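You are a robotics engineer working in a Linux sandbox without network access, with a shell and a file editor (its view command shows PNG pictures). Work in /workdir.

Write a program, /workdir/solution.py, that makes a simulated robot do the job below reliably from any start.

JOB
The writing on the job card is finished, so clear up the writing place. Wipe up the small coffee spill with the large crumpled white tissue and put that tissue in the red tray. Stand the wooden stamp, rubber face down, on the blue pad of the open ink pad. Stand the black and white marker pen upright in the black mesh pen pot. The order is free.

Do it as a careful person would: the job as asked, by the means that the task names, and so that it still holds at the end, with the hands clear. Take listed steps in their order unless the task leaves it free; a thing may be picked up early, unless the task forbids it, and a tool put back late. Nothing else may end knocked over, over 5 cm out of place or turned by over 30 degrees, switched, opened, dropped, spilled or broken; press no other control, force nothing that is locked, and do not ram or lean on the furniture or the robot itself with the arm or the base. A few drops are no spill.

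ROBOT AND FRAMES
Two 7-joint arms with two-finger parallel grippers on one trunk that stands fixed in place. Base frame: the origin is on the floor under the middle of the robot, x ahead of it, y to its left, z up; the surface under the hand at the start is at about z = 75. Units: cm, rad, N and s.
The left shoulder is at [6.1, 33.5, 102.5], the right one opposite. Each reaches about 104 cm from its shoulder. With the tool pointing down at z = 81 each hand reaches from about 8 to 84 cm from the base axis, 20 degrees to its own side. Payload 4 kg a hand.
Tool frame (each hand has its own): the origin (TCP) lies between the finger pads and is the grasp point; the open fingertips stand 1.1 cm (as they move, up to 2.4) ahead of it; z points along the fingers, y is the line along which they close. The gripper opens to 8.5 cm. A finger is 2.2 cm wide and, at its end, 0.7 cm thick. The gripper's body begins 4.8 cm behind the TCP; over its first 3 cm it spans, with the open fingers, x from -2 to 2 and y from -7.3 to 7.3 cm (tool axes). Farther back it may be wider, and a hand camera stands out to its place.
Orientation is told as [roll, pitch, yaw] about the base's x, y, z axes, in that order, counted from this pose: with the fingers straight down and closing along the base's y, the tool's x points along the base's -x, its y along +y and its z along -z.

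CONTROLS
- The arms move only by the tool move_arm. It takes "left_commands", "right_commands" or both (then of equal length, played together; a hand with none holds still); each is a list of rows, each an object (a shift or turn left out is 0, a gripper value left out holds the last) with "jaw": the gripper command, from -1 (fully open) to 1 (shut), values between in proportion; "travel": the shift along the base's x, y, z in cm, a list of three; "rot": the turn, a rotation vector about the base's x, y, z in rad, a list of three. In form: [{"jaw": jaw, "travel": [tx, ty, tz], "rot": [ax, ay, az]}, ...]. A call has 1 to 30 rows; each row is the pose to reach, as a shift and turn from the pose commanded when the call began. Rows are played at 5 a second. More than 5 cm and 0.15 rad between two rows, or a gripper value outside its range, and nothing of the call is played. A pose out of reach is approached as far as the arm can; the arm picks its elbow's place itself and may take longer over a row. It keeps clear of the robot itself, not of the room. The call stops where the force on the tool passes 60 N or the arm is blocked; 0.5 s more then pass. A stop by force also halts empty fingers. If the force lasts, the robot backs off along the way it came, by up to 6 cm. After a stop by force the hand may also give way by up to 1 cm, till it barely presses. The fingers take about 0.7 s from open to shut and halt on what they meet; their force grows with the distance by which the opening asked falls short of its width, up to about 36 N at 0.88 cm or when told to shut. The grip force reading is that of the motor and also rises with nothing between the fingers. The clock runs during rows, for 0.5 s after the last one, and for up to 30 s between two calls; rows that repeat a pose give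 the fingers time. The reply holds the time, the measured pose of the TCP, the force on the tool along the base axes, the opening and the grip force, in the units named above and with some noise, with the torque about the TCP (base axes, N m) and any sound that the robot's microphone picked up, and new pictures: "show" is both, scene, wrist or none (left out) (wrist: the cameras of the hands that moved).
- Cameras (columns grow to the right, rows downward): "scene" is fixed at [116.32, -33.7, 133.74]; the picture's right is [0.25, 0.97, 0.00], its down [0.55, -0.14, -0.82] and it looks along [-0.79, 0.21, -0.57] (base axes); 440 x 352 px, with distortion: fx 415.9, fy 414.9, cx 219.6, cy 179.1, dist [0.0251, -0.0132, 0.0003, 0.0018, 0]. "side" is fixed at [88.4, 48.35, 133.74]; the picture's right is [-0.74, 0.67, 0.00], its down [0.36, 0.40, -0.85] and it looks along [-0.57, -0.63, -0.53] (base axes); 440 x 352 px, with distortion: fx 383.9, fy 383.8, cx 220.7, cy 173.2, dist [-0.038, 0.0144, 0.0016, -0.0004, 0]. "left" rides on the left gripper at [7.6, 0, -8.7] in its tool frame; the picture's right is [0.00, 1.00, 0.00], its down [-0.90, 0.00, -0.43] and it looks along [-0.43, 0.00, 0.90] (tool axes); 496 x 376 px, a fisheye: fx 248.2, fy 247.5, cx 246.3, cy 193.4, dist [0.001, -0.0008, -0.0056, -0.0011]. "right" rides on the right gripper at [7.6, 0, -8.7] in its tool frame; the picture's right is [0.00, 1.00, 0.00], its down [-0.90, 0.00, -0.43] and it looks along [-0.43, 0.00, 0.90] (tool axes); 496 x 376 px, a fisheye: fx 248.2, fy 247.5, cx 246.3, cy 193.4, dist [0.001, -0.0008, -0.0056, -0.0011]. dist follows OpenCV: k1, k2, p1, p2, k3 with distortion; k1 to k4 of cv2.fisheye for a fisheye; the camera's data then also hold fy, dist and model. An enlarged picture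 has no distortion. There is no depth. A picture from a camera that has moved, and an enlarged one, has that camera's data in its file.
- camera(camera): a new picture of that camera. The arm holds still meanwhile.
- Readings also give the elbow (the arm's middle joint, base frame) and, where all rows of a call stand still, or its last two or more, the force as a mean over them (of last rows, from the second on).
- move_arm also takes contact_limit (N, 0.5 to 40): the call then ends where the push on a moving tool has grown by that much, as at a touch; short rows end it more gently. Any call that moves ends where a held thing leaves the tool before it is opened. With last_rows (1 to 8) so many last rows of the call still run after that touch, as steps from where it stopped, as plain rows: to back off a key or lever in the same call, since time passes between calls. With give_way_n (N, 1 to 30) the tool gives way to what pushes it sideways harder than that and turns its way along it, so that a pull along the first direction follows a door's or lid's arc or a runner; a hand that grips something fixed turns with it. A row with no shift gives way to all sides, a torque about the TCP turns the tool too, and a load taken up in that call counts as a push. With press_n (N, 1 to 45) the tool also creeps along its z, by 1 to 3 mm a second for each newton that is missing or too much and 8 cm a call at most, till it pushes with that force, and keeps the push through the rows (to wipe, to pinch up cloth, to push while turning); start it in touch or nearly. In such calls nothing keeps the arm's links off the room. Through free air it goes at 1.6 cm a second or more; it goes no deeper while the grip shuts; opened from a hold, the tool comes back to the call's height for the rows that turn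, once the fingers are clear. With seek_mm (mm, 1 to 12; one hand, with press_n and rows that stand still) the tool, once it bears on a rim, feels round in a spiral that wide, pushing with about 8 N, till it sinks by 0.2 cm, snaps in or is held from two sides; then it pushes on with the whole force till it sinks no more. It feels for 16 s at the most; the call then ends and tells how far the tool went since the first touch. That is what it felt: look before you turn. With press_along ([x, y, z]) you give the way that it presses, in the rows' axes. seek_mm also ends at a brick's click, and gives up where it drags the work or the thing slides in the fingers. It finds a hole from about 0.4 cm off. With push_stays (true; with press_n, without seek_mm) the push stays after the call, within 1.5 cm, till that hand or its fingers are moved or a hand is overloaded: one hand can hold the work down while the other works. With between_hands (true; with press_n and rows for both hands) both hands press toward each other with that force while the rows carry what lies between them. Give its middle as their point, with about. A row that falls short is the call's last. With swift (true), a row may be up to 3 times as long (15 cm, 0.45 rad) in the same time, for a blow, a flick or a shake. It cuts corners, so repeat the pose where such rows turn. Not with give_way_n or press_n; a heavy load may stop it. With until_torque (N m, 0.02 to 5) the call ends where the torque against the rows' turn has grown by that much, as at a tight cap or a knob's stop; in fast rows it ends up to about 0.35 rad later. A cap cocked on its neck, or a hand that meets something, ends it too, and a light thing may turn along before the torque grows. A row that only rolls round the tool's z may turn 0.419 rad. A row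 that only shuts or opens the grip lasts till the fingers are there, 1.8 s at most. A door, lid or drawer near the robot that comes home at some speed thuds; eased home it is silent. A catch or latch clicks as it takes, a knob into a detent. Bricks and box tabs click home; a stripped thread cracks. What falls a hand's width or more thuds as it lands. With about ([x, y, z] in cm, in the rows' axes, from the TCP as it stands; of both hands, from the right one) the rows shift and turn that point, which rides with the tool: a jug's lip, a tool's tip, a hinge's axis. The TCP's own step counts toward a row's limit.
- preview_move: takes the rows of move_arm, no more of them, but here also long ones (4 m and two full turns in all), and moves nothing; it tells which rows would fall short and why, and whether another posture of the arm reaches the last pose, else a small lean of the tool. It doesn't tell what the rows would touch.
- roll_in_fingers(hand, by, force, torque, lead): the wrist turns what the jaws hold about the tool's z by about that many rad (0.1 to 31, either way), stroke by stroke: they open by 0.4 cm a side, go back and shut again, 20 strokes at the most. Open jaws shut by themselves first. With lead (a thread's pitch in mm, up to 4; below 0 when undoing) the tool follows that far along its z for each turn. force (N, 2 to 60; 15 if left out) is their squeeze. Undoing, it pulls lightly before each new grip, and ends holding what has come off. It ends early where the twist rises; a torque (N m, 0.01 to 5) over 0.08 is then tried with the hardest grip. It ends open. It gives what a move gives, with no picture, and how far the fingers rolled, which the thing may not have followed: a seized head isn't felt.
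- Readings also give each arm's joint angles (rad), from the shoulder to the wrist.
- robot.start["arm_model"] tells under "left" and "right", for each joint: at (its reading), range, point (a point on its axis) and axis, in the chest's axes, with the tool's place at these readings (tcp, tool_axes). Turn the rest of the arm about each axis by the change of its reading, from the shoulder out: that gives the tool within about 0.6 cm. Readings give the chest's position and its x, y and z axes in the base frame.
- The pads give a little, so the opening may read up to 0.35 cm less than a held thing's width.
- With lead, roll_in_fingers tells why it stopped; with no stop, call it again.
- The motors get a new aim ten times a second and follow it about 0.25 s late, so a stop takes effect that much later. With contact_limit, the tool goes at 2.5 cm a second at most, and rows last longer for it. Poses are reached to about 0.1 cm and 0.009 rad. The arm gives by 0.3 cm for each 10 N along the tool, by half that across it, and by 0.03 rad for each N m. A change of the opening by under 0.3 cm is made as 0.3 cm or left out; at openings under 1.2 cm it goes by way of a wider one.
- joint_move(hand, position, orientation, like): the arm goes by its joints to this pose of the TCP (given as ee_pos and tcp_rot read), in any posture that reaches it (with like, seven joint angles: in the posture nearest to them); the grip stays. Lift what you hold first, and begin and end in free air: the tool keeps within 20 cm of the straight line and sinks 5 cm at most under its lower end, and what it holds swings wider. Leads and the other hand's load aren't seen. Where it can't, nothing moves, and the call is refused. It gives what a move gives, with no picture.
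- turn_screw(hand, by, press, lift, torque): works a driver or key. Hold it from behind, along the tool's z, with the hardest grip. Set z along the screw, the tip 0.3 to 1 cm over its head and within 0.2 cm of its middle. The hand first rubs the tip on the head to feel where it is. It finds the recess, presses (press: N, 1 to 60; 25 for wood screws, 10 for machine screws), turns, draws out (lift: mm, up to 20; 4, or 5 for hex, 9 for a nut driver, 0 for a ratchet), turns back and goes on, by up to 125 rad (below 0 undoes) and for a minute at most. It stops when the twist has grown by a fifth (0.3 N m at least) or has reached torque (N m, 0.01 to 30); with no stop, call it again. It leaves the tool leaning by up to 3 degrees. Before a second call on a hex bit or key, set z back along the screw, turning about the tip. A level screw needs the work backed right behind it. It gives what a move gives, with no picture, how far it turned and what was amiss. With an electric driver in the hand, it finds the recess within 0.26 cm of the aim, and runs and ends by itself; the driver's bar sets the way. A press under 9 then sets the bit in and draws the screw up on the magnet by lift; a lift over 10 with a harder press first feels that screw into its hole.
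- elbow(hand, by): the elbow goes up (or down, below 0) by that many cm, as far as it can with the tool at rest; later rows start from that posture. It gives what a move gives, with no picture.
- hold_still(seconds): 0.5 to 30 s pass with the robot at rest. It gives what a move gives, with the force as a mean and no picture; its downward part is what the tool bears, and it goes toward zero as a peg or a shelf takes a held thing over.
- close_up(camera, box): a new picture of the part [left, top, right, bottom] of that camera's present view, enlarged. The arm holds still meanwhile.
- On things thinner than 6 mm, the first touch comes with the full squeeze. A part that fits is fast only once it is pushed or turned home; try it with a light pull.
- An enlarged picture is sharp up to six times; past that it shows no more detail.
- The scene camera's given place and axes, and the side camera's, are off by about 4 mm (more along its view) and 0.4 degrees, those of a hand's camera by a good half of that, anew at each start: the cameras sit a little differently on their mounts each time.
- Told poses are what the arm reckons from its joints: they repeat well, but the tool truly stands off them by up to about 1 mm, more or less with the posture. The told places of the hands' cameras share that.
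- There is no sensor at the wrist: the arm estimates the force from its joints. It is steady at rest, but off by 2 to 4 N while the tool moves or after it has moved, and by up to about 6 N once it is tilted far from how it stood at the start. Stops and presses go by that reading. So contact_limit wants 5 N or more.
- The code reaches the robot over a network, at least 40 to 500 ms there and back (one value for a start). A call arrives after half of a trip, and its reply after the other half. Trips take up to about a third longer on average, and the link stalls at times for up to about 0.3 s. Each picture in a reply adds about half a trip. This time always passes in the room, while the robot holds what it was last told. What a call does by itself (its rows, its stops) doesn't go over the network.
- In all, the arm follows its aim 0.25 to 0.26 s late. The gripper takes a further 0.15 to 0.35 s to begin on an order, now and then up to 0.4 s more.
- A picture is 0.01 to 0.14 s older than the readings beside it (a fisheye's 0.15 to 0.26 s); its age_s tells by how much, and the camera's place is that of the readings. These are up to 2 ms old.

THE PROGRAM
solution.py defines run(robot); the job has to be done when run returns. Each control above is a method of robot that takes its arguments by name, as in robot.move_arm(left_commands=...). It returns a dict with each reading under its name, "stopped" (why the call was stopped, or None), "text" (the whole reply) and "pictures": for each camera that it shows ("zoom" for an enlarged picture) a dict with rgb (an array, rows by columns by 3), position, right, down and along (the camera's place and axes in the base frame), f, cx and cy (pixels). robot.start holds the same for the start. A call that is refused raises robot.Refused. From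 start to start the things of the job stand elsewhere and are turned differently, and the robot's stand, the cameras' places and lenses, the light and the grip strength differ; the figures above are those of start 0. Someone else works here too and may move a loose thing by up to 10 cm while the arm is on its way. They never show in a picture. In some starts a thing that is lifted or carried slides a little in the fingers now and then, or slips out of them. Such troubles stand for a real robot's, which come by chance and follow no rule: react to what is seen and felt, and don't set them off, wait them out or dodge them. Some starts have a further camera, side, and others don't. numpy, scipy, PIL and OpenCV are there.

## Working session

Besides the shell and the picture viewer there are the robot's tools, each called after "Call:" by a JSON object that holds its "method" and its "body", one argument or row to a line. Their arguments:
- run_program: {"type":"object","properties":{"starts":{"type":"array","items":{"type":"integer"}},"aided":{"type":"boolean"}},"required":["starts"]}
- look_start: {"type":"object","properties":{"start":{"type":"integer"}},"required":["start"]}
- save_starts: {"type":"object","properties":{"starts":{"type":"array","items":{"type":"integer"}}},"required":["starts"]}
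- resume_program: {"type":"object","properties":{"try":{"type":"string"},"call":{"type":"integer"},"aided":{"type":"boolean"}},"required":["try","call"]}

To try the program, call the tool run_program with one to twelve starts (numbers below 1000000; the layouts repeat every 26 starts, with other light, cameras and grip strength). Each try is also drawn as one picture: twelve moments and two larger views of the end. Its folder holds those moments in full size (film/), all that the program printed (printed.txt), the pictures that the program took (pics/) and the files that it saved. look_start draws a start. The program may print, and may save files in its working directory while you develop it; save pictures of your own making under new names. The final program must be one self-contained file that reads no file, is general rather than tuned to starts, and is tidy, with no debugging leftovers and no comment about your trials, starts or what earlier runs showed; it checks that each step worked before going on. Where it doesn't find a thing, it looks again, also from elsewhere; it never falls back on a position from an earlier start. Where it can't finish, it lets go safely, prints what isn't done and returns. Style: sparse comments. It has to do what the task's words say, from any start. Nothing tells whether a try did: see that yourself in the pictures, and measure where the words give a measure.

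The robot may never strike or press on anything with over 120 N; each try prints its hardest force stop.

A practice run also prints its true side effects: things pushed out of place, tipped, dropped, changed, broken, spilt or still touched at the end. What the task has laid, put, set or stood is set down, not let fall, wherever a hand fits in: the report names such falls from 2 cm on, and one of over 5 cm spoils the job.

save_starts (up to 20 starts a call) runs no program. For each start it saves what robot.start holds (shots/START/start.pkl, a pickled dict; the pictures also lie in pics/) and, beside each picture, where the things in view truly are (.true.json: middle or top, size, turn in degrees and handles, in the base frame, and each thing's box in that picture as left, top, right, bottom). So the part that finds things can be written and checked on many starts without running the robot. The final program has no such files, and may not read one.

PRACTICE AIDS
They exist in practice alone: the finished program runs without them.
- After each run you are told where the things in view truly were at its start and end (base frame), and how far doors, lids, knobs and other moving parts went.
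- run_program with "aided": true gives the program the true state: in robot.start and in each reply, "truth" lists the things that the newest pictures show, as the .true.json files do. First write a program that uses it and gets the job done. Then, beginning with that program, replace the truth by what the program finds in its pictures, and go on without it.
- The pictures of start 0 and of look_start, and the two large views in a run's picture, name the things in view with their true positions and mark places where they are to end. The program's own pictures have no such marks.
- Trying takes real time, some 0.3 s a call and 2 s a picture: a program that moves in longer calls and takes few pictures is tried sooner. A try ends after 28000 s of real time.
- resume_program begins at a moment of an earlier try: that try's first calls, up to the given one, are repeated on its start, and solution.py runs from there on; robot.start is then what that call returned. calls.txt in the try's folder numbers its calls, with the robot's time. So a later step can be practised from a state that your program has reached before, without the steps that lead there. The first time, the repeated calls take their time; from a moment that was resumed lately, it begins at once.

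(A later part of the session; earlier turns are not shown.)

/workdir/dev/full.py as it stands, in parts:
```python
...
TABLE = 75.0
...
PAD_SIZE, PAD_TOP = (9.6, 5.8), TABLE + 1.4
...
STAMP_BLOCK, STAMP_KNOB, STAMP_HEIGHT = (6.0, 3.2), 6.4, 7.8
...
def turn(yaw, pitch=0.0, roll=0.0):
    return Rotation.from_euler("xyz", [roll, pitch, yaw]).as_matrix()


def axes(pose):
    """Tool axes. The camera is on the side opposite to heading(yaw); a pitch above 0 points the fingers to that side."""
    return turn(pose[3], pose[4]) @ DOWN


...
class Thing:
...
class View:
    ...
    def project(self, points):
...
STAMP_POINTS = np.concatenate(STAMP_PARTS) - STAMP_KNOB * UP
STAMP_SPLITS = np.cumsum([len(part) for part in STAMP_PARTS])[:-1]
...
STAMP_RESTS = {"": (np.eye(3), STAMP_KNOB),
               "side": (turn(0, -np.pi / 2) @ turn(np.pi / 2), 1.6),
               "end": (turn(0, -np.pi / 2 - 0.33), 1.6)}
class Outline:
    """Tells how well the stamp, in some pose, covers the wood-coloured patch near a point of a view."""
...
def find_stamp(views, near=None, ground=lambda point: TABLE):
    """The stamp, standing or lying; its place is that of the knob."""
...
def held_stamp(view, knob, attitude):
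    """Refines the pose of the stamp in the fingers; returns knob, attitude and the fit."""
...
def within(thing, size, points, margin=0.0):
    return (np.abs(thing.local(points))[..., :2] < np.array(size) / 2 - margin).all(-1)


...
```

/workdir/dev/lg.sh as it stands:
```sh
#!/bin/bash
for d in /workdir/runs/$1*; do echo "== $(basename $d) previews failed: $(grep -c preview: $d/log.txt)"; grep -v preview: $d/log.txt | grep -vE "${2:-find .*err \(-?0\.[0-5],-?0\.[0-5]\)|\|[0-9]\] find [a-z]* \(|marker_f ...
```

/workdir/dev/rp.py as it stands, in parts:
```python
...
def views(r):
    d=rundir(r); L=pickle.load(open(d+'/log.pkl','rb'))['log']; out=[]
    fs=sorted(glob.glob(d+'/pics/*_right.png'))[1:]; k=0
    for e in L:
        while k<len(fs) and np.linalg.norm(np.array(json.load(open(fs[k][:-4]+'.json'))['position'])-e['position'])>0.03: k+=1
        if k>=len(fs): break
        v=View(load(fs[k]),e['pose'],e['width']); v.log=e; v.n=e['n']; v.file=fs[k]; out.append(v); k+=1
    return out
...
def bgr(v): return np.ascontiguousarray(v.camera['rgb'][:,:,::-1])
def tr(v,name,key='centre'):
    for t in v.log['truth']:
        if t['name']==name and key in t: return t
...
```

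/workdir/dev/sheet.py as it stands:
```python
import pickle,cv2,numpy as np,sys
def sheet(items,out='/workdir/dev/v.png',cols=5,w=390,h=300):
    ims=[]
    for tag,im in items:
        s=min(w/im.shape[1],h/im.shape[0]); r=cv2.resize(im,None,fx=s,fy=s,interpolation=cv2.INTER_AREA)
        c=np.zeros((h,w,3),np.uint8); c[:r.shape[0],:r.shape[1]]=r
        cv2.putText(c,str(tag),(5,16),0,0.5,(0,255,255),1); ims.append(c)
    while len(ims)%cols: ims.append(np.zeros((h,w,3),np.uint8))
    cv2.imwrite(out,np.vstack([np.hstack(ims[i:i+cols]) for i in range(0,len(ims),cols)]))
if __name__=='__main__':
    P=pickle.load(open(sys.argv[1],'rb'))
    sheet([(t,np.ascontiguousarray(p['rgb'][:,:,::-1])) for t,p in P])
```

Call:
{"method": "run_program", "body": {
  "starts": [66,68,71,78,79,80],
  "aided": true
}}

```text
start 66: the program ran to its end; ended at 169 s after 67 calls; force stops 0; side effects: none; picture: runs/035_start66/film.png
truly, at the start (base frame, cm): large crumpled tissue middle [55.1, 3.1, 76.3], its own corners [[60.7, 2.7, 77.1], [57.2, 1.9, 75.4], [50.2, 4.5, 75.0], [49.9, 4.5, 77.1]], 29% lying open; reject tray top [59.7, -28.8, 75.4], turned -35.0 degrees; rubber stamp middle [49.5, -1.5, 78.9], turned -59.0 degrees; ink pad top [35.7, -24.5, 76.4], turned -46.0 degrees; marker pen middle [45.0, 11.0, 75.9], turned 90.0 degrees; pen pot top [52.0, -46.1, 75.4], turned 53.0 degrees; pen pot middle [52.0, -46.1, 79.9], turned 53.0 degrees; flask cup middle [74.0, 25.0, 98.2], turned 90.0 degrees; packing carton right flap middle [62.3, -56.4, 86.3], turned to 5.0 degrees (shut -90.0, open 60.0); mug middle [69.0, 11.0, 79.7], turned -130.0 degrees; job card middle [45.0, 11.0, 75.0], turned -94.0 degrees; red reject tray middle [59.7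, -28.8, 76.4], turned -35.0 degrees; vacuum flask middle [74.0, 25.0, 87.6], turned 90.0 degrees; white tub lid middle [75.0, -35.0, 82.9], turned 90.0 degrees; ink pad middle [38.3, -22.0, 75.8], turned -46.0 degrees; packing carton back flap middle [52.5, -70.6, 86.8], turned to 4.0 degrees (shut -90.0, open 60.0)
truly, at the end (base frame, cm): large crumpled tissue middle [55.1, 3.1, 76.3], its own corners [[60.7, 2.7, 77.1], [57.2, 1.9, 75.4], [50.2, 4.5, 75.0], [49.9, 4.5, 77.1]], 29% lying open; reject tray top [59.7, -28.8, 75.4], turned -35.0 degrees; rubber stamp middle [35.7, -24.5, 80.3], turned -47.0 degrees; ink pad top [35.7, -24.5, 76.4], turned -46.0 degrees; marker pen middle [52.2, -46.8, 82.1], turned -127.0 degrees; pen pot top [52.0, -46.1, 75.4], turned 53.0 degrees; packing carton right flap middle [62.3, -56.4, 86.3], turned to 5.0 degrees (shut -90.0, open 60.0); pen pot middle [52.0, -46.1, 79.9], turned 53.0 degrees; packing carton back flap middle [52.5, -70.6, 86.8], turned to 4.0 degrees (shut -90.0, open 60.0); white tub lid middle [75.0, -35.0, 82.9], turned 90.0 degrees; red reject tray middle [59.7, -28.8, 76.4], turned -35.0 degrees; white parts tub middle [75.0, -35.0, 79.0], turned 90.0 degrees; packing carton front flap middle [73.7, -69.4, 86.7], turned to 6.0 degrees (shut -90.0, open 60.0); packing carton middle [63.0, -70.0, 78.1], turned 93.0 degrees; ink pad middle [38.3, -22.0, 75.8], turned -46.0 degrees; clear clip base middle [59.0, 55.1, 75.6], turned 78.0 degrees
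truly, parts that move: packing carton right flap turns from -90 (shut) to 60 (open) degrees: 5 at the start, 5 to 5 on the way, 5 at the end; packing carton back flap turns from -90 (shut) to 60 (open) degrees: 4 at the start, 4 to 4 on the way, 4 at the end; packing carton front flap turns from -90 (shut) to 60 (open) degrees: 6 at the start, 6 to 6 on the way, 6 at the end; packing carton left flap turns from -90 (shut) to 60 (open) degrees: 7 at the start, 7 to 7 on the way, 7 at the end
Setback: the held thing left the tool
Setback: the held thing left the tool
Not done: the spill is not wiped up

start 68: the program ran to its end; ended at 141 s after 69 calls; force stops 0; side effects: none; picture: runs/035_start68/film.png
truly, at the start (base frame, cm): large crumpled tissue middle [55.1, 3.1, 76.3], its own corners [[60.7, 2.7, 77.1], [57.2, 1.9, 75.4], [50.2, 4.5, 75.0], [49.9, 4.6, 77.1]], 29% lying open; reject tray top [63.3, -21.1, 75.4], turned 5.0 degrees; rubber stamp middle [44.9, -0.6, 78.9], turned -143.0 degrees; ink pad top [36.4, -17.4, 76.4], turned -55.0 degrees; marker pen middle [45.0, 11.0, 75.9], turned 90.0 degrees; pen pot top [61.3, -41.9, 75.4], turned -146.0 degrees; job card middle [45.0, 11.0, 75.0], turned -94.0 degrees; flask cup middle [74.0, 25.0, 98.2], turned 90.0 degrees; pen pot middle [61.3, -41.9, 79.9], turned -146.0 degrees; ink pad middle [39.4, -15.3, 75.8], turned -55.0 degrees; red reject tray middle [63.3, -21.1, 76.4], turned 5.0 degrees; white tub lid middle [75.0, -35.0, 82.9], turned 90.0 degrees; mug middle [69.0, 11.0, 79.7], turned -130.0 degrees; packing carton right flap middle [62.3, -56.3, 86.3], turned to 5.0 degrees (shut -90.0, open 60.0); vacuum flask middle [74.0, 25.0, 87.6], turned 90.0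 degrees; white parts tub middle [75.0, -35.0, 79.0], turned 90.0 degrees
truly, at the end (base frame, cm): large crumpled tissue middle [55.1, 3.2, 76.3], its own corners [[60.7, 2.7, 77.1], [57.2, 1.9, 75.4], [50.2, 4.5, 75.0], [49.9, 4.6, 77.1]], 29% lying open; reject tray top [63.3, -21.1, 75.4], turned 5.0 degrees; rubber stamp middle [37.2, -17.1, 80.3], turned 129.0 degrees; ink pad top [36.4, -17.4, 76.4], turned -55.0 degrees; marker pen middle [61.3, -42.7, 82.1], turned -93.0 degrees; pen pot top [61.3, -41.9, 75.4], turned -146.0 degrees; packing carton right flap middle [62.3, -56.3, 86.3], turned to 5.0 degrees (shut -90.0, open 60.0); pen pot middle [61.3, -41.9, 79.9], turned -146.0 degrees; white tub lid middle [75.0, -35.0, 82.9], turned 90.0 degrees; white parts tub middle [75.0, -35.0, 79.0], turned 90.0 degrees; red reject tray middle [63.3, -21.1, 76.4], turned 5.0 degrees; packing carton back flap middle [52.5, -70.5, 86.8], turned to 4.0 degrees (shut -90.0, open 60.0); packing carton front flap middle [73.7, -69.4, 86.7], turned to 6.0 degrees (shut -90.0, open 60.0); packing carton middle [63.0, -70.0, 78.1], turned 93.0 degrees; clear clip base middle [59.0, 55.1, 75.6], turned 78.0 degrees; clear clip base middle [59.2, 46.0, 75.6], turned -3.0 degrees
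truly, parts that move: packing carton right flap turns from -90 (shut) to 60 (open) degrees: 5 at the start, 5 to 5 on the way, 5 at the end; packing carton back flap turns from -90 (shut) to 60 (open) degrees: 4 at the start, 4 to 4 on the way, 4 at the end; packing carton front flap turns from -90 (shut) to 60 (open) degrees: 6 at the start, 6 to 6 on the way, 6 at the end
Setback: the held thing left the tool
solution.py:1327: RuntimeWarning: invalid value encountered in arccos
  say('held', h.name, 'w', s.arm.width, 'foot', fmt(view.pose[:3] + R @ h.foot), f'tilt {np.degrees(np.arccos((R @ h.attitude)[2, 2])):.0f}',
Setback: the held thing left the tool
Not done: the spill is not wiped up

start 71: the program ran to its end; ended at 255 s after 103 calls; force stops 0; side effects: stamp tipped; stamp is still touched; picture: runs/035_start71/film.png
truly, at the start (base frame, cm): large crumpled tissue middle [55.1, 8.1, 76.3], its own corners [[60.7, 7.7, 77.1], [57.2, 6.9, 75.4], [50.2, 9.5, 75.0], [49.9, 9.6, 77.1]], 29% lying open; reject tray top [57.8, -30.0, 75.4], turned -136.0 degrees; rubber stamp middle [34.6, 7.8, 78.9], turned 50.0 degrees; ink pad top [31.8, -27.9, 76.4], turned 2.0 degrees; marker pen middle [45.0, 16.0, 75.9], turned 90.0 degrees; pen pot top [43.7, -41.8, 75.4], turned -5.0 degrees; packing carton right flap middle [62.3, -51.3, 86.3], turned to 5.0 degrees (shut -90.0, open 60.0); pen pot middle [43.7, -41.8, 79.9], turned -5.0 degrees; red reject tray middle [57.8, -30.0, 76.4], turned -136.0 degrees; white tub lid middle [75.0, -30.0, 82.9], turned 90.0 degrees; packing carton back flap middle [52.5, -65.5, 86.8], turned to 4.0 degrees (shut -90.0, open 60.0); job card middle [45.0, 16.0, 75.0], turned -94.0 degrees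; ink pad middle [31.6, -24.3, 75.8], turned 2.0 degrees; white parts tub middle [75.0, -30.0, 79.0], turned 90.0 degrees; flask cup middle [74.0, 30.0, 98.2], turned 90.0 degrees; packing carton front flap middle [73.7, -64.4, 86.7], turned to 6.0 degrees (shut -90.0, open 60.0)
truly, at the end (base frame, cm): large crumpled tissue middle [55.1, 8.1, 76.3], its own corners [[60.7, 7.7, 77.1], [57.2, 6.9, 75.4], [50.2, 9.5, 75.0], [49.9, 9.6, 77.1]], 29% lying open; reject tray top [57.8, -30.0, 75.4], turned -136.0 degrees; rubber stamp middle [12.5, -39.3, 75.6], turned 98.0 degrees; ink pad top [31.8, -27.9, 76.4], turned 2.0 degrees; marker pen middle [44.9, -42.1, 82.1], turned -114.0 degrees; pen pot top [44.4, -41.6, 75.4], turned -11.0 degrees; pen pot middle [44.4, -41.6, 79.9], turned -11.0 degrees; packing carton right flap middle [62.3, -51.4, 86.3], turned to 5.0 degrees (shut -90.0, open 60.0); packing carton back flap middle [52.4, -65.5, 86.7], turned to 5.2 degrees (shut -90.0, open 60.0); red reject tray middle [57.8, -30.0, 76.4], turned -136.0 degrees; ink pad middle [31.6, -24.3, 75.8], turned 2.0 degrees; white tub lid middle [75.0, -30.0, 82.9], turned 90.0 degrees; packing carton middle [63.0, -65.0, 78.1], turned 93.0 degrees; packing carton front flap middle [73.8, -64.4, 86.7], turned to 6.0 degrees (shut -90.0, open 60.0); white parts tub middle [75.0, -30.0, 79.0], turned 90.0 degrees; clear clip base middle [59.2, 51.0, 75.6], turned -3.0 degrees
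truly, parts that move: packing carton right flap turns from -90 (shut) to 60 (open) degrees: 5 at the start, 5 to 5 on the way, 5 at the end; packing carton back flap turns from -90 (shut) to 60 (open) degrees: 4 at the start, 4 to 5.2 on the way, 5.2 at the end; packing carton front flap turns from -90 (shut) to 60 (open) degrees: 6 at the start, 6 to 6 on the way, 6 at the end; packing carton left flap turns from -90 (shut) to 60 (open) degrees: 7 at the start, 7 to 7 on the way, 7 at the end
Setback: the held thing left the tool
Setback: stopped in row 14 (right hand): the held thing left the tool; the comm
Setback: the hand met something on its way to the stamp
Setback: no pose for the next step is in reach
Setback: no pose for the next step is in reach
Setback: no pose for the next step is in reach
Setback: the held thing left the tool
Not done: the stamp is not on the ink pad; the spill is not wiped up

start 78: the program ran to its end; ended at 190 s after 286 calls; force stops 0; side effects: ink pad is still touched; stamp is still touched; picture: runs/035_start78/film.png
truly, at the start (base frame, cm): large crumpled tissue middle [60.1, 3.1, 76.3], its own corners [[65.7, 2.7, 77.1], [62.2, 1.9, 75.4], [55.2, 4.5, 75.0], [54.9, 4.5, 77.1]], 29% lying open; reject tray top [64.0, -39.2, 75.4], turned 0.0 degrees; rubber stamp middle [37.5, 11.5, 78.9], turned 76.0 degrees; ink pad top [50.3, -18.5, 76.4], turned 100.0 degrees; marker pen middle [50.0, 11.0, 75.9], turned 90.0 degrees; pen pot top [49.4, -41.0, 75.4], turned 133.0 degrees; pen pot middle [49.4, -41.0, 79.9], turned 133.0 degrees; packing carton right flap middle [67.3, -56.4, 86.3], turned to 5.0 degrees (shut -90.0, open 60.0); red reject tray middle [64.0, -39.2, 76.4], turned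 0.0 degrees; job card middle [50.0, 11.0, 75.0], turned -94.0 degrees; flask cup middle [79.0, 25.0, 98.2], turned 90.0 degrees; ink pad middle [46.7, -19.1, 75.8], turned 100.0 degrees; mug middle [74.0, 11.0, 79.7], turned -130.0 degrees; packing carton back flap middle [57.5, -70.6, 86.8], turned to 4.0 degrees (shut -90.0, open 60.0); vacuum flask middle [79.0, 25.0, 87.6], turned 90.0 degrees; white tub lid middle [80.0, -35.0, 82.9], turned 90.0 degrees
truly, at the end (base frame, cm): large crumpled tissue middle [60.1, 3.1, 76.3], its own corners [[65.7, 2.7, 77.1], [62.2, 1.9, 75.4], [55.2, 4.5, 75.0], [54.9, 4.5, 77.1]], 29% lying open; reject tray top [64.0, -39.2, 75.4], turned 0.0 degrees; rubber stamp middle [53.4, -26.8, 85.8], turned -64.0 degrees; ink pad top [50.3, -18.5, 76.4], turned 100.0 degrees; marker pen middle [50.0, 11.0, 75.9], turned 90.0 degrees; pen pot top [49.4, -41.0, 75.4], turned 133.0 degrees; ink pad middle [46.7, -19.1, 75.8], turned 100.0 degrees; pen pot middle [49.4, -41.0, 79.9], turned 133.0 degrees; red reject tray middle [64.0, -39.2, 76.4], turned 0.0 degrees; white tub lid middle [80.0, -35.0, 82.9], turned 90.0 degrees; white parts tub middle [80.0, -35.0, 79.0], turned 90.0 degrees; packing carton right flap middle [67.3, -56.4, 86.3], turned to 5.0 degrees (shut -90.0, open 60.0); job card middle [50.0, 11.0, 75.0], turned -94.0 degrees; mug middle [74.0, 11.0, 79.7], turned -130.0 degrees; clear clip base middle [64.0, 55.1, 75.6], turned 78.0 degrees; clear clip base middle [64.2, 45.9, 75.6], turned -3.0 degrees
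truly, parts that move: packing carton right flap turns from -90 (shut) to 60 (open) degrees: 5 at the start, 5 to 5 on the way, 5 at the end; packing carton back flap turns from -90 (shut) to 60 (open) degrees: 4 at the start, 4 to 4 on the way, 4 at the end; packing carton front flap turns from -90 (shut) to 60 (open) degrees: 6 at the start, 6 to 6 on the way, 6 at the end
Setback: the held thing left the tool
Setback: the arm fell short of its aim
Setback: a move was refused: row 1 steps farther than a row can; nothing moved
Setback: a move was refused: row 1 steps farther than a row can; nothing moved
Setback: a move was refused: row 1 steps farther than a row can; nothing moved
Setback: a move was refused: row 1 steps farther than a row can; nothing moved
Setback: a move was refused: row 1 steps farther than a row can; nothing moved
Setback: a move was refused: row 1 steps farther than a row can; nothing moved
Setback: a move was refused: row 1 steps farther than a row can; nothing moved
Setback: a move was refused: row 1 steps farther than a row can; nothing moved
Setback: a move was refused: row 1 steps farther than a row can; nothing moved
Setback: a move was refused: row 1 steps farther than a row can; nothing moved
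Setback: a move was refused: row 1 steps farther than a row can; nothing moved
Setback: a move was refused: row 1 steps farther than a row can; nothing moved
Setback: a move was refused: row 1 steps farther than a row can; nothing moved
Not done: the stamp is not on the ink pad; the marker is not in the pe

start 79: the program ran to its end; ended at 353 s after 190 calls; force stops 0; side effects: stamp tipped; picture: runs/035_start79/film.png
truly, at the start (base frame, cm): large crumpled tissue middle [55.1, 3.1, 76.3], its own corners [[60.7, 2.7, 77.1], [57.2, 1.9, 75.4], [50.2, 4.5, 75.0], [49.9, 4.5, 77.1]], 29% lying open; reject tray top [62.7, -47.6, 75.4], turned -6.0 degrees; rubber stamp middle [31.5, -12.2, 78.9], turned 178.0 degrees; ink pad top [43.9, -21.8, 76.4], turned 0.0 degrees; marker pen middle [45.0, 11.0, 75.9], turned 90.0 degrees; pen pot top [38.8, -37.9, 75.4], turned 33.0 degrees; job card middle [45.0, 11.0, 75.0], turned -94.0 degrees; pen pot middle [38.8, -37.9, 79.9], turned 33.0 degrees; packing carton right flap middle [62.3, -56.4, 86.3], turned to 5.0 degrees (shut -90.0, open 60.0); red reject tray middle [62.7, -47.6, 76.4], turned -6.0 degrees; white tub lid middle [75.0, -35.0, 82.9], turned 90.0 degrees; mug middle [69.0, 11.0, 79.7], turned -130.0 degrees; ink pad middle [43.9, -18.2, 75.8], turned 0.0 degrees; white parts tub middle [75.0, -35.0, 79.0], turned 90.0 degrees; flask cup middle [74.0, 25.0, 98.2], turned 90.0 degrees; packing carton back flap middle [52.5, -70.6, 86.8], turned to 4.0 degrees (shut -90.0, open 60.0)
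truly, at the end (base frame, cm): large crumpled tissue middle [55.1, 3.1, 76.3], its own corners [[60.7, 2.7, 77.1], [57.2, 1.9, 75.4], [50.2, 4.5, 75.0], [49.9, 4.5, 77.1]], 29% lying open; reject tray top [62.7, -47.6, 75.4], turned -6.0 degrees; rubber stamp middle [41.8, -16.7, 77.5], turned -75.0 degrees; ink pad top [43.9, -21.9, 76.4], turned 0.0 degrees; marker pen middle [38.3, -38.7, 82.1], turned -36.0 degrees; pen pot top [38.8, -37.9, 75.4], turned 33.0 degrees; pen pot middle [38.8, -37.9, 79.9], turned 33.0 degrees; ink pad middle [43.9, -18.3, 75.8], turned 0.0 degrees; packing carton right flap middle [62.3, -56.4, 86.3], turned to 5.0 degrees (shut -90.0, open 60.0); red reject tray middle [62.7, -47.6, 76.4], turned -6.0 degrees; packing carton back flap middle [52.5, -70.6, 86.8], turned to 4.0 degrees (shut -90.0, open 60.0); white tub lid middle [75.0, -35.0, 82.9], turned 90.0 degrees; clear clip base middle [59.0, 55.1, 75.6], turned 78.0 degrees; clear clip base middle [59.2, 45.9, 75.6], turned -3.0 degrees; clear clip base middle [60.9, 53.4, 75.7], turned -86.0 degrees; clear clip base middle [61.1, 50.1, 75.7], turned -21.0 degrees
truly, parts that move: packing carton right flap turns from -90 (shut) to 60 (open) degrees: 5 at the start, 5 to 5 on the way, 5 at the end; packing carton back flap turns from -90 (shut) to 60 (open) degrees: 4 at the start, 4 to 4 on the way, 4 at the end; packing carton front flap turns from -90 (shut) to 60 (open) degrees: 6 at the start, 6 to 6 on the way, 6 at the end
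Setback: the held thing left the tool
Setback: the stamp could not be pinned down
Setback: the stamp could not be pinned down
Setback: the stamp could not be pinned down
Setback: the stamp could not be pinned down
Setback: the stamp could not be pinned down
Setback: the held thing left the tool
Not done: the stamp is not on the ink pad; the spill is not wiped up

start 80: the program ran to its end; ended at 143 s after 67 calls; force stops 0; side effects: none; picture: runs/035_start80/film.png
truly, at the start (base frame, cm): large crumpled tissue middle [50.1, 3.1, 76.3], its own corners [[55.7, 2.7, 77.1], [52.2, 1.9, 75.4], [45.2, 4.5, 75.0], [44.9, 4.6, 77.1]], 29% lying open; reject tray top [48.3, -42.0, 75.4], turned -4.0 degrees; rubber stamp middle [32.4, 0.8, 78.9], turned -62.0 degrees; ink pad top [30.1, -19.5, 76.4], turned -47.0 degrees; marker pen middle [40.0, 11.0, 75.9], turned 90.0 degrees; pen pot top [53.2, -22.4, 75.4], turned 2.0 degrees; white tub lid middle [70.0, -35.0, 82.9], turned 90.0 degrees; pen pot middle [53.2, -22.4, 79.9], turned 2.0 degrees; packing carton right flap middle [57.3, -56.4, 86.3], turned to 5.0 degrees (shut -90.0, open 60.0); red reject tray middle [48.3, -42.0, 76.4], turned -4.0 degrees; white parts tub middle [70.0, -35.0, 79.0], turned 90.0 degrees; job card middle [40.0, 11.0, 75.0], turned -94.0 degrees; ink pad middle [32.7, -17.0, 75.8], turned -47.0 degrees; mug middle [64.0, 11.0, 79.7], turned -130.0 degrees; packing carton back flap middle [47.5, -70.5, 86.8], turned to 4.0 degrees (shut -90.0, open 60.0); flask cup middle [69.0, 25.0, 98.2], turned 90.0 degrees
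truly, at the end (base frame, cm): large crumpled tissue middle [50.1, 3.1, 76.3], its own corners [[55.7, 2.7, 77.1], [52.2, 1.9, 75.4], [45.2, 4.5, 75.0], [44.9, 4.6, 77.1]], 29% lying open; reject tray top [48.3, -42.0, 75.4], turned -4.0 degrees; rubber stamp middle [30.3, -19.5, 80.3], turned -47.0 degrees; ink pad top [30.1, -19.5, 76.4], turned -47.0 degrees; marker pen middle [53.4, -23.1, 82.1], turned -98.0 degrees; pen pot top [53.2, -22.4, 75.4], turned 2.0 degrees; pen pot middle [53.2, -22.4, 79.9], turned 2.0 degrees; white tub lid middle [70.0, -35.0, 82.9], turned 90.0 degrees; white parts tub middle [70.0, -35.0, 79.0], turned 90.0 degrees; red reject tray middle [48.3, -42.0, 76.4], turned -4.0 degrees; ink pad middle [32.7, -17.0, 75.8], turned -47.0 degrees; packing carton right flap middle [57.3, -56.4, 86.3], turned to 5.0 degrees (shut -90.0, open 60.0); clear clip base middle [54.0, 55.1, 75.6], turned 78.0 degrees; clear clip base middle [54.2, 46.0, 75.6], turned -3.0 degrees; clear clip base middle [55.9, 53.5, 75.7], turned -86.0 degrees; clear clip base middle [56.1, 50.1, 75.7], turned -21.0 degrees
truly, parts that move: packing carton right flap turns from -90 (shut) to 60 (open) degrees: 5 at the start, 5 to 5 on the way, 5 at the end; packing carton back flap turns from -90 (shut) to 60 (open) degrees: 4 at the start, 4 to 4 on the way, 4 at the end
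Setback: the held thing left the tool
Setback: the held thing left the tool
Not done: the spill is not wiped up
```

```bash
cd /workdir/dev && X='find (pad|pot|tray|card|tissue|spill|marker)|marker_first'; ./lg.sh 035_start78 "$X" 22 | tail -16; grep -A3 -E "^(2[0-9]|3[0-9]) " ../runs/035_start78/moves.txt | cut -c1-150 | head -14; ./lg.sh 035_start79 "$X" 30 | tail -24; ./lg.sh 035_start71 "$X" 44 | tail -38
```

```text
[45|15] INJECT drop stamp [53.21, -14.92, 90.54] 0.0 [([53.9, -7.9, 77.3], 107, -99.0)]
[45|15] PRINT Setback: the held thing left the tool
[57|18] find stamp (54.3,-6.1,76.6) y259 s0.79 end  err (0.4,1.8) -2d
[57|18] CHECK stamp_is_on_pad False {'centre': [53.9, -7.9, 77.3], 'tilt': 107, 'yaw': -99.0}
[57|19] plan 0.0 (54,-6,78)(-101,0) (54,-6,78)(-41,0)
[69|22] grip 0 -> 3.17 at (54.31,-6.21,77.67)
[72|23]   TRUTH moved stamp (54.0,-8.0,77.3) -> (55.6,-7.4,80.2) tilt 107 tcp [54.29, -6.23, 80.58]
[78|26] grip 7.0 -> 7.01 at (54.34,-6.20,77.65)
[82|28] find stamp (53.9,-6.3,76.6) y323 s0.76 end  err (-1.8,1.0) 3d
[82|29] plan 1.2 (53,-6,78)(-217,45) (50,-18,83)(-82,-64)
[89|30] find stamp (54.3,-5.9,76.6) y319 s0.78 end  err (-1.4,1.4) -1d
[91|31] find stamp (54.3,-5.9,76.6) y319 s0.78 end  err (-1.4,1.4) -1d
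[97|34] grip 0 -> 3.17 at (53.69,-5.39,77.57)
[99|36] plan 1.2 (50,-18,83)(-82,-64)
[109|38] held stamp w 3.17 foot (50.6,-19.5,81.7) tilt 34 T [51.0, -24.7, 84.6] tilt 3 foot [80.5, 88.6]
[121|43] plan 207.9 (50,-19,83)(-64,-98)
20 61.7 15 [54.3, -6.2, 85.61] [-0.002, 0.0, -1.754] [0.145, 0.866, -0.695, 1.365, 0.571, 1.115, 0.473] [37.49, -29.1, 130.11] [0.8, -0.4, 0.8] 7.01 0
21 66.1 17 [54.29, -6.21, 77.58] [-0.004, 0.0, -1.752] [0.173, 0.97, -0.625, 1.428, 0.632, 0.951, 0.426] [40.09, -27.69, 126.49] [0.6, 0.4, 0.5] 7.01 
22 68.6 5 [54.31, -6.21, 77.67] [-0.002, 0.002, -1.754] [0.171, 0.97, -0.625, 1.428, 0.632, 0.951, 0.426] [40.11, -27.78, 126.6] [0.3, 0.3, 0.9] 3.17 
23 72.0 13 [54.29, -6.23, 80.58] [0.0, -0.002, -0.712] [0.068, 1.009, -0.873, 1.408, 0.815, 1.103, 1.349] [41.29, -31.31, 125.31] [-0.7, -1.0, 0.1] 3.
24 74.4 7 [54.33, -6.23, 77.65] [0.0, 0.0, -0.712] [0.072, 1.058, -0.862, 1.424, 0.86, 1.059, 1.321] [42.4, -31.21, 123.61] [0.2, 0.4, 0.6] 3.17 21.9 
25 75.9 3 [54.34, -6.2, 77.65] [0.0, -0.002, -0.703] [0.073, 1.058, -0.86, 1.422, 0.86, 1.059, 1.328] [42.39, -31.1, 123.6] [0.3, -0.1, 1.9] 3.17 22.0
26 78.3 5 [54.34, -6.2, 77.65] [0.0, -0.002, -0.703] [0.073, 1.058, -0.86, 1.422, 0.862, 1.059, 1.328] [42.39, -31.1, 123.6] [0.3, -0.1, 1.3] 7.01 0.1
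27 80.3 6 [54.3, -6.24, 84.67] [0.002, -0.002, -0.703] [0.056, 0.958, -0.915, 1.375, 0.778, 1.182, 1.386] [40.1, -31.9, 127.1] [1.4, -0.5, -2.1] 7.01 
28 82.3 6 [55.63, -7.53, 102.01] [0.002, 0.005, -0.789] [0.065, 0.798, -0.981, 1.04, 0.632, 1.58, 1.489] [35.71, -31.89, 132.29] [0.9, 0.8, 0.0] 7.01 
30 89.1 25 [53.26, -5.87, 88.56] [-0.004, 0.786, 2.489] [1.452, 0.908, 0.897, 1.662, 0.178, 0.723, -1.607] [10.71, 0.1, 128.0] [0.9, -1.8, 2.5] 7.01 0
31 91.0 4 [53.72, -5.41, 82.07] [-0.001, 0.79, 2.428] [1.412, 1.056, 0.857, 1.606, 0.112, 0.707, -1.684] [12.49, 3.29, 122.8] [0.2, 0.0, 2.7] 7.01 0.1
32 92.2 1 [53.72, -5.41, 82.08] [-0.001, 0.79, 2.428] [1.414, 1.056, 0.857, 1.606, 0.112, 0.705, -1.684] [12.49, 3.29, 122.8] [0.2, 0.0, 2.7] 7.01 0.0
33 94.8 9 [53.7, -5.36, 77.57] [-0.001, 0.79, 2.428] [1.401, 1.143, 0.831, 1.6, 0.082, 0.648, -1.723] [13.2, 4.79, 119.52] [-0.3, -1.1, 2.6] 7.01 0.0 
34 97.3 5 [53.69, -5.39, 77.57] [-0.001, 0.79, 2.428] [1.401, 1.143, 0.831, 1.6, 0.082, 0.648, -1.723] [13.2, 4.79, 119.52] [-0.5, -1.1, 2.7] 3.17 21.
[42|15] INJECT drop stamp [31.55, -12.55, 87.06] 0.0 [([32.0, -7.1, 76.6], 89, 176.0)]
[42|15] PRINT Setback: the held thing left the tool
[52|18] find stamp None 
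[52|18] CHECK stamp_is_on_pad False {'centre': [32.0, -7.1, 76.6], 'tilt': 89, 'yaw': 176.0}
[55|19] find stamp (32.1,-5.5,76.6) y266 s0.78 side  err (0.1,1.6) -90d
[55|20] plan 0.0 (32,-5,78)(-94,0) (32,-5,78)(-34,0)
[65|23] grip 0 -> 3.16 at (32.03,-5.45,77.64)
[68|24]   TRUTH moved stamp (31.9,-7.1,76.6) -> (33.5,-6.4,79.6) tilt 88 tcp [32.09, -5.45, 80.65]
[73|27] grip 7.0 -> 7.0 at (32.04,-5.43,77.62)
[77|29] find stamp (31.6,-5.8,76.6) y328 s0.79 side  err (-1.8,0.6) -88d
[77|30] plan 0.9 (31,-5,78)(-212,45) (44,-21,84)(-90,-45)
[88|31] find stamp (31.8,-4.9,76.6) y326 s0.79 side  err (-1.6,1.5) -90d
[90|32] find stamp (31.7,-5.0,76.6) y326 s0.76 side  err (-1.7,1.4) -90d
[95|35] grip 0 -> 3.13 at (31.21,-4.63,77.59)
[96|37] plan 0.9 (44,-21,84)(-90,-45)
[106|39] held stamp w 3.16 foot (44.0,-28.4,80.4) tilt 0 T [44.1, -29.5, 84.9] tilt 29 foot [80.5, 89.2]
[114|43] grip 7.0 -> 7.0 at (43.76,-21.27,82.92)
[118|45] find stamp (43.5,-17.6,81.4) y95 s0.64   err (-0.2,0.6) -86d
[118|45] CHECK stamp_is_on_pad False {'centre': [43.7, -18.2, 77.5], 'tilt': 102, 'yaw': 1.0}
[118|46] plan 0.7 (43,-18,82)(-30,0) (44,-22,83)(-125,0)
[122|47] find stamp (43.8,-16.3,76.6) y263 s0.54 end  err (0.1,1.9) 82d
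[122|48] plan 16.1 (44,-16,78)(-97,0) (44,-16,78)(-187,0)
[132|51] grip 0 -> 3.13 at (43.92,-16.41,77.76)
[136|52]   TRUTH moved stamp (43.9,-18.3,77.5) -> (41.9,-16.5,80.2) tilt 98 tcp [43.9, -16.44, 80.59]
[45|15] INJECT drop stamp [35.39, -5.06, 96.64] 0.0 [([38.3, -4.1, 76.6], 89, 39.0)]
[45|15] PRINT Setback: the held thing left the tool
[56|17] find stamp None 
[56|17] CHECK stamp_is_on_pad False {'centre': [38.3, -4.1, 76.6], 'tilt': 89, 'yaw': 39.0}
[59|18] find stamp (39.7,-5.8,76.6) y129 s0.78 side  err (1.4,-1.7) 90d
[59|19] plan 5.5 (40,-6,78)(-51,35) (32,-29,83)(-267,-55)
[63|20] find stamp (39.8,-5.7,76.6) y131 s0.78 side  err (1.5,-1.6) -88d
[65|21] find stamp (39.9,-5.7,76.6) y129 s0.78 side  err (1.6,-1.6) 90d
[72|24] grip 0 -> 3.14 at (40.17,-6.06,77.71)
[73|26] plan 3.4 (32,-29,83)(-267,-55)
[86|28] held stamp w 3.14 foot (31.4,-21.7,80.8) tilt 0 T [31.7, -21.5, 84.6] tilt 7 foot [80.3, 88.8]
[100|31]   stop: stopped in row 14 (right hand): the held thing left the tool; the commanded pose [41.93, -39.97, 113.9] [-2.1, 2.
[100|31] PRINT Setback: stopped in row 14 (right hand): the held thing left the tool; the commanded pose is now the measured one
[110|35] find stamp None 
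[110|35] CHECK stamp_is_on_pad False {'centre': [12.5, -39.3, 75.6], 'tilt': 89, 'yaw': 98.0}
[113|36] find stamp (53.7,-61.0,76.6) y90 s0.63 end  err (41.2,-21.7) -8d
[113|37] plan 1564.9 (54,-61,78)(-270,0) (54,-61,78)(-360,0)
[126|41] PRINT Setback: the hand met something on its way to the stamp
[132|44] find stamp None 
[142|46] find stamp None 
[146|47] find stamp None 
[149|48] find stamp None 
[152|49] find stamp None 
[156|50] find stamp (15.7,-36.6,81.4) y106 s0.51   err (3.2,2.7) 8d
[156|51] plan 36.2 (16,-37,81)(-195,-26) (32,-28,83)(-118,-26)
[161|52] find stamp (10.6,-39.5,76.6) y7 s0.82 side  err (-1.9,-0.2) 89d
[161|55] PRINT Setback: no pose for the next step is in reach
[174|61] PRINT Setback: no pose for the next step is in reach
[178|67] PRINT Setback: no pose for the next step is in reach
[183|71] plan 2.2 (45,13,78)(-90,45) (44,-41,85)(-90,-45)
[197|76] grip 0 -> 1.68 at (44.96,13.26,77.59)
[198|78] plan 0.9 (44,-41,85)(-90,-45)
[198|79] INJECT drop marker [44.85, 7.32, 98.52] 0.0 [([44.9, 9.2, 75.9], 18, 89.0)]
[198|79] PRINT Setback: the held thing left the tool
[211|81] CHECK marker_is_in_pot False {'centre': [44.9, 9.2, 75.9], 'tilt': 18, 'yaw': 89.0}
[215|83] plan 0.9 (45,6,78)(-92,45) (45,-41,85)(-90,-45)
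[228|88] grip 0 -> 1.72 at (44.90,6.37,77.63)
[230|90] plan 0.9 (45,-41,85)(-90,-45)
```

```bash
cd /workdir/dev && cat > q6.py <<'E'
from rp import *
it=[]
for d in sorted(glob.glob('/workdir/runs/035_*')+glob.glob('/workdir/runs/029_*')):
    for v in views(d):
        h=v.log['hold']
        if h and h['name']=='stamp' and h['pose'][4]>0.5 and v.pose[4]<-0.5:
            t=tr(v,'rubber stamp'); tool=axes(v.pose); knob=h['foot']+STAMP_KNOB*h['attitude'][:,2]
            k,a,s=held_stamp(v,v.pose[:3]+tool@knob,tool@h['attitude'])
            im=bgr(v); o=Outline(v,v.pose[:3]+tool@knob-3*(tool@h['attitude'])[:,2])
            for kk,aa,col in ((v.pose[:3]+tool@knob,tool@h['attitude'],(0,255,0)),(k,a,(0,0,255))):
                px=v.project(kk+STAMP_POINTS@aa.T).astype(np.int32)
                for part in np.split(px,STAMP_SPLITS): cv2.polylines(im,[cv2.convexHull(part)],True,col,1)
            c,_=cv2.findContours((v.maps['wood']>0.5).astype(np.uint8),cv2.RETR_LIST,cv2.CHAIN_APPROX_NONE); cv2.drawContours(im,c,-1,(255,255,0),1)
            it.append((f"{d[-11:]} {v.n} s{s:.2f} t{np.degrees(np.arccos(min(1,a[2,2]))):.0f} T{t and t['tilt']}",im[:330,80:420]))
sheet(it,cols=4,w=370,h=360)
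E
python3 q6.py; grep -E "^(2[7-9]|3[0-2]) " ../runs/035_start71/moves.txt | cut -c1-150,190-400; grep -E "^(38|39|4[0-9]) " ../runs/035_start78/moves.txt | cut -c1-150,190-400 | head -6
```

```text
27 80.3 30 [35.27, -15.69, 96.71] [0.003, -0.292, -3.047] [0.054, 0.421, -0.55, 1.709, 0.084, 1.332, -0.527] [22.91, -32.72, 141.01] [-1.0, 0.0, -3.0]about the tool's z of: [2.793, -4.712]
28 85.9 24 [31.55, -22.84, 87.32] [0.007, -0.964, 1.621] [-0.702, 0.674, -0.25, 2.307, -0.827, 0.948, -0.29] [25.6, -50.3, 135.42] [-0.5, -2.0, -2.6] bout the tool's z of: [3.142, -5.76]
29 89.9 14 [31.4, -25.82, 101.99] [0.004, -0.003, 1.833] [-0.168, -0.061, -0.403, 2.002, -0.03, 1.199, -1.534] [3.11, -33.09, 144.49] [-0.6, 1.1, -1.6 about the tool's z of: [1.571, -4.538]
30 97.1 30 [38.72, -35.6, 110.33] [0.003, 0.0, -1.583] [-0.237, 0.04, -0.161, 1.635, 0.005, 1.464, 1.634] [7.41, -33.88, 144.5] [-1.7, 1.3, -3.8] 3.14 the tool's z of: [4.712, -1.396]
31 100.4 16 [41.93, -39.97, 113.9] [0.003, -0.002, -0.299] [-0.347, 0.129, -0.176, 1.424, 0.019, 1.588, 3.016] [10.8, -35.3, 144.2] [-2.1, 2.2, -1.6] out the tool's z of: [6.109, 0.0] / heard: thud, thud / stopped in row 14 (right hand): the held thing left the tool; the commanded pose is now the measured one
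32 101.8 2 [41.93, -39.97, 113.9] [0.003, -0.002, -0.299] [-0.347, 0.127, -0.176, 1.424, 0.019, 1.588, 3.016] [10.8, -35.3, 144.2] [-1.5, 1.5, -0.8] 0ut the tool's z of: [6.109, 0.0]
38 108.6 10 [50.84, -23.54, 87.17] [0.009, -1.114, -1.431] [0.801, 0.995, 0.115, 1.475, 0.78, 1.482, 0.595] [30.98, -7.99, 125.3] [3.7, 1.8, -0.7] 3.1t the tool's z of: [5.061, -2.618]
39 113.1 16 [50.7, -20.71, 102.01] [0.002, 0.005, -1.312] [0.108, 0.405, -0.232, 1.445, 0.089, 1.302, 1.485] [22.42, -31.79, 141.18] [0.4, 0.0, -0.2] bout the tool's z of: [5.585, -2.443]
40 117.2 15 [41.93, -40.02, 113.93] [0.0, 0.005, -0.301] [-0.424, 0.138, -0.271, 1.415, 0.037, 1.597, 2.997] [10.88, -35.8, 144.2] [-0.1, 2.4, 0.6] 3.ut the tool's z of: [6.109, 0.0]
41 121.0 14 [55.94, -13.99, 111.96] [-0.003, 0.002, -0.003] [0.18, 0.599, -0.431, 0.841, 0.243, 1.745, 2.635] [29.21, -29.4, 137.39] [1.4, 0.4, 0.3] 3out the tool's z of: [6.109, -0.524]
44 128.2 27 [52.37, -24.69, 87.36] [3.094, -1.44, 2.068] [0.984, 1.314, 0.248, 1.58, 1.098, 1.606, 0.33] [29.0, 0.58, 112.99] [2.4, -0.4, 6.1] 3.17 22e tool's z of: [4.538, -2.793]
```

View /workdir/dev/v.png

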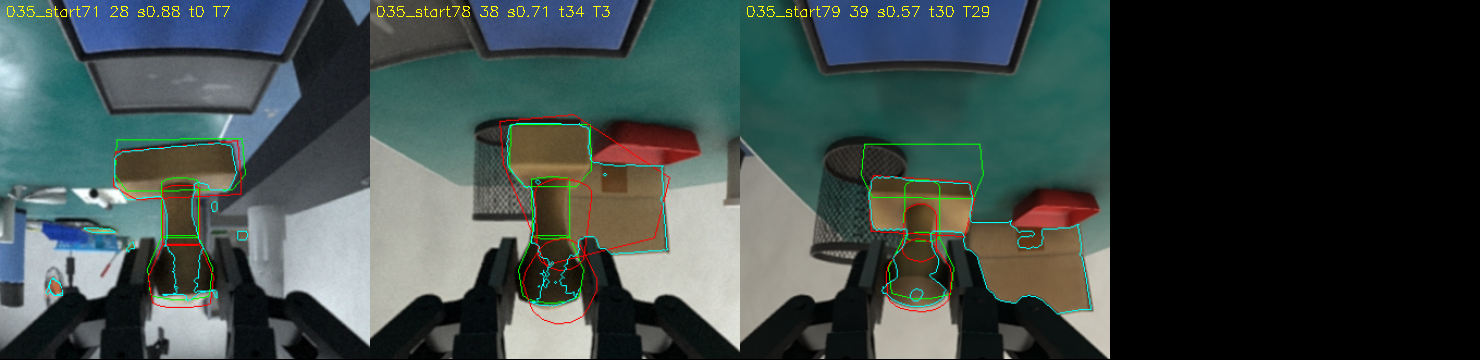

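```bash
cd /workdir/dev && X='find (pad|pot|tray|card|tissue|spill|marker)|marker_first|grip|TRUTH'; ./lg.sh 035_start79 "$X" 48 | tail -26 | cut -c1-90; cat > q7.py <<'E'
from rp import *
it=[]
def draw(v,r,im):
    px=v.project(r.at+STAMP_POINTS@(turn(r.yaw)@STAMP_RESTS[r.lying][0]).T).astype(np.int32)
    for part in np.split(px,STAMP_SPLITS): cv2.polylines(im,[cv2.convexHull(part)],True,(0,0,255),1)
pad=Thing(np.array([43.9,-21.8,76.4]),0)
for run,ns,near in (('35_79',range(45,75),(43,-17)),('35_71',(36,),(42,-40))):
    for v in views(run):
        if v.n in ns and len(it)<(7 if run=='35_79' else 8):
            r=find_stamp([v],np.array(near),lambda p: PAD_TOP if within(pad,PAD_SIZE,p,-1) else TABLE); im=bgr(v)
            c,_=cv2.findContours((v.maps['wood']>0.5).astype(np.uint8),cv2.RETR_LIST,cv2.CHAIN_APPROX_NONE); cv2.drawContours(im,c,-1,(255,255,0),1)
            if not r: continue
            draw(v,r,im); u,w=v.project(r.at).astype(int); im=cv2.copyMakeBorder(im,100,100,100,100,0)[w:w+200,u:u+200]
            it.append((f'{v.n} {r.lying} {r.score:.2f} z{r.at[2]:.1f}',im))
sheet(it,cols=4,w=340,h=340)
E
python3 q7.py && echo ok
```

```text
[145|57] find stamp (42.4,-16.0,81.4) y4 s0.59   err (0.3,0.1) -85d
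[145|58] plan 0.0 (42,-16,82)(-30,0) (44,-22,83)(-34,0)
[151|59] find stamp (43.0,-16.3,81.4) y-7 s0.50   err (0.9,-0.2) 84d
[152|60] find stamp None 
[155|61] find stamp (43.3,-16.5,81.4) y-4 s0.63   err (1.2,-0.4) 87d
[155|62] plan 0.0 (43,-17,82)(-30,0) (44,-22,83)(-26,0)
[157|63] find stamp (43.2,-16.4,81.4) y-9 s0.53   err (1.1,-0.3) 82d
[158|64] find stamp None 
[160|65] find stamp (43.3,-16.6,81.4) y-4 s0.63   err (1.2,-0.5) 87d
[160|66] plan 0.0 (43,-17,82)(-30,0) (44,-22,83)(-26,0)
[162|67] find stamp (43.1,-16.3,81.4) y-9 s0.56   err (1.0,-0.2) 82d
[164|68] find stamp None 
[166|69] find stamp (43.4,-16.5,81.4) y-4 s0.63   err (1.3,-0.4) 87d
[166|69] PRINT Setback: the stamp could not be pinned down
[167|71] plan 0.0 (43,-16,82)(-30,0) (44,-22,83)(-26,0)
[169|72] find stamp (43.3,-16.4,81.4) y-7 s0.54   err (1.2,-0.3) 84d
[171|73] find stamp None 
[173|74] find stamp (43.3,-16.6,81.4) y-4 s0.63   err (1.2,-0.5) 87d
[173|75] plan 0.0 (43,-17,82)(-30,0) (44,-22,83)(-26,0)
[175|76] find stamp (43.0,-16.2,81.4) y-13 s0.51   err (0.9,-0.1) 78d
[177|77] find stamp None 
[179|78] find stamp (43.4,-16.4,81.4) y-7 s0.62   err (1.3,-0.3) 84d
[179|79] plan 0.1 (43,-16,82)(-30,0) (44,-22,83)(-23,0)
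[181|80] find stamp (43.3,-16.3,81.4) y-11 s0.53   err (1.2,-0.2) 80d
[182|81] find stamp None 
[185|82] find stamp (43.2,-16.4,81.4) y-5 s0.62   err (1.1,-0.3) 86d
ok
```

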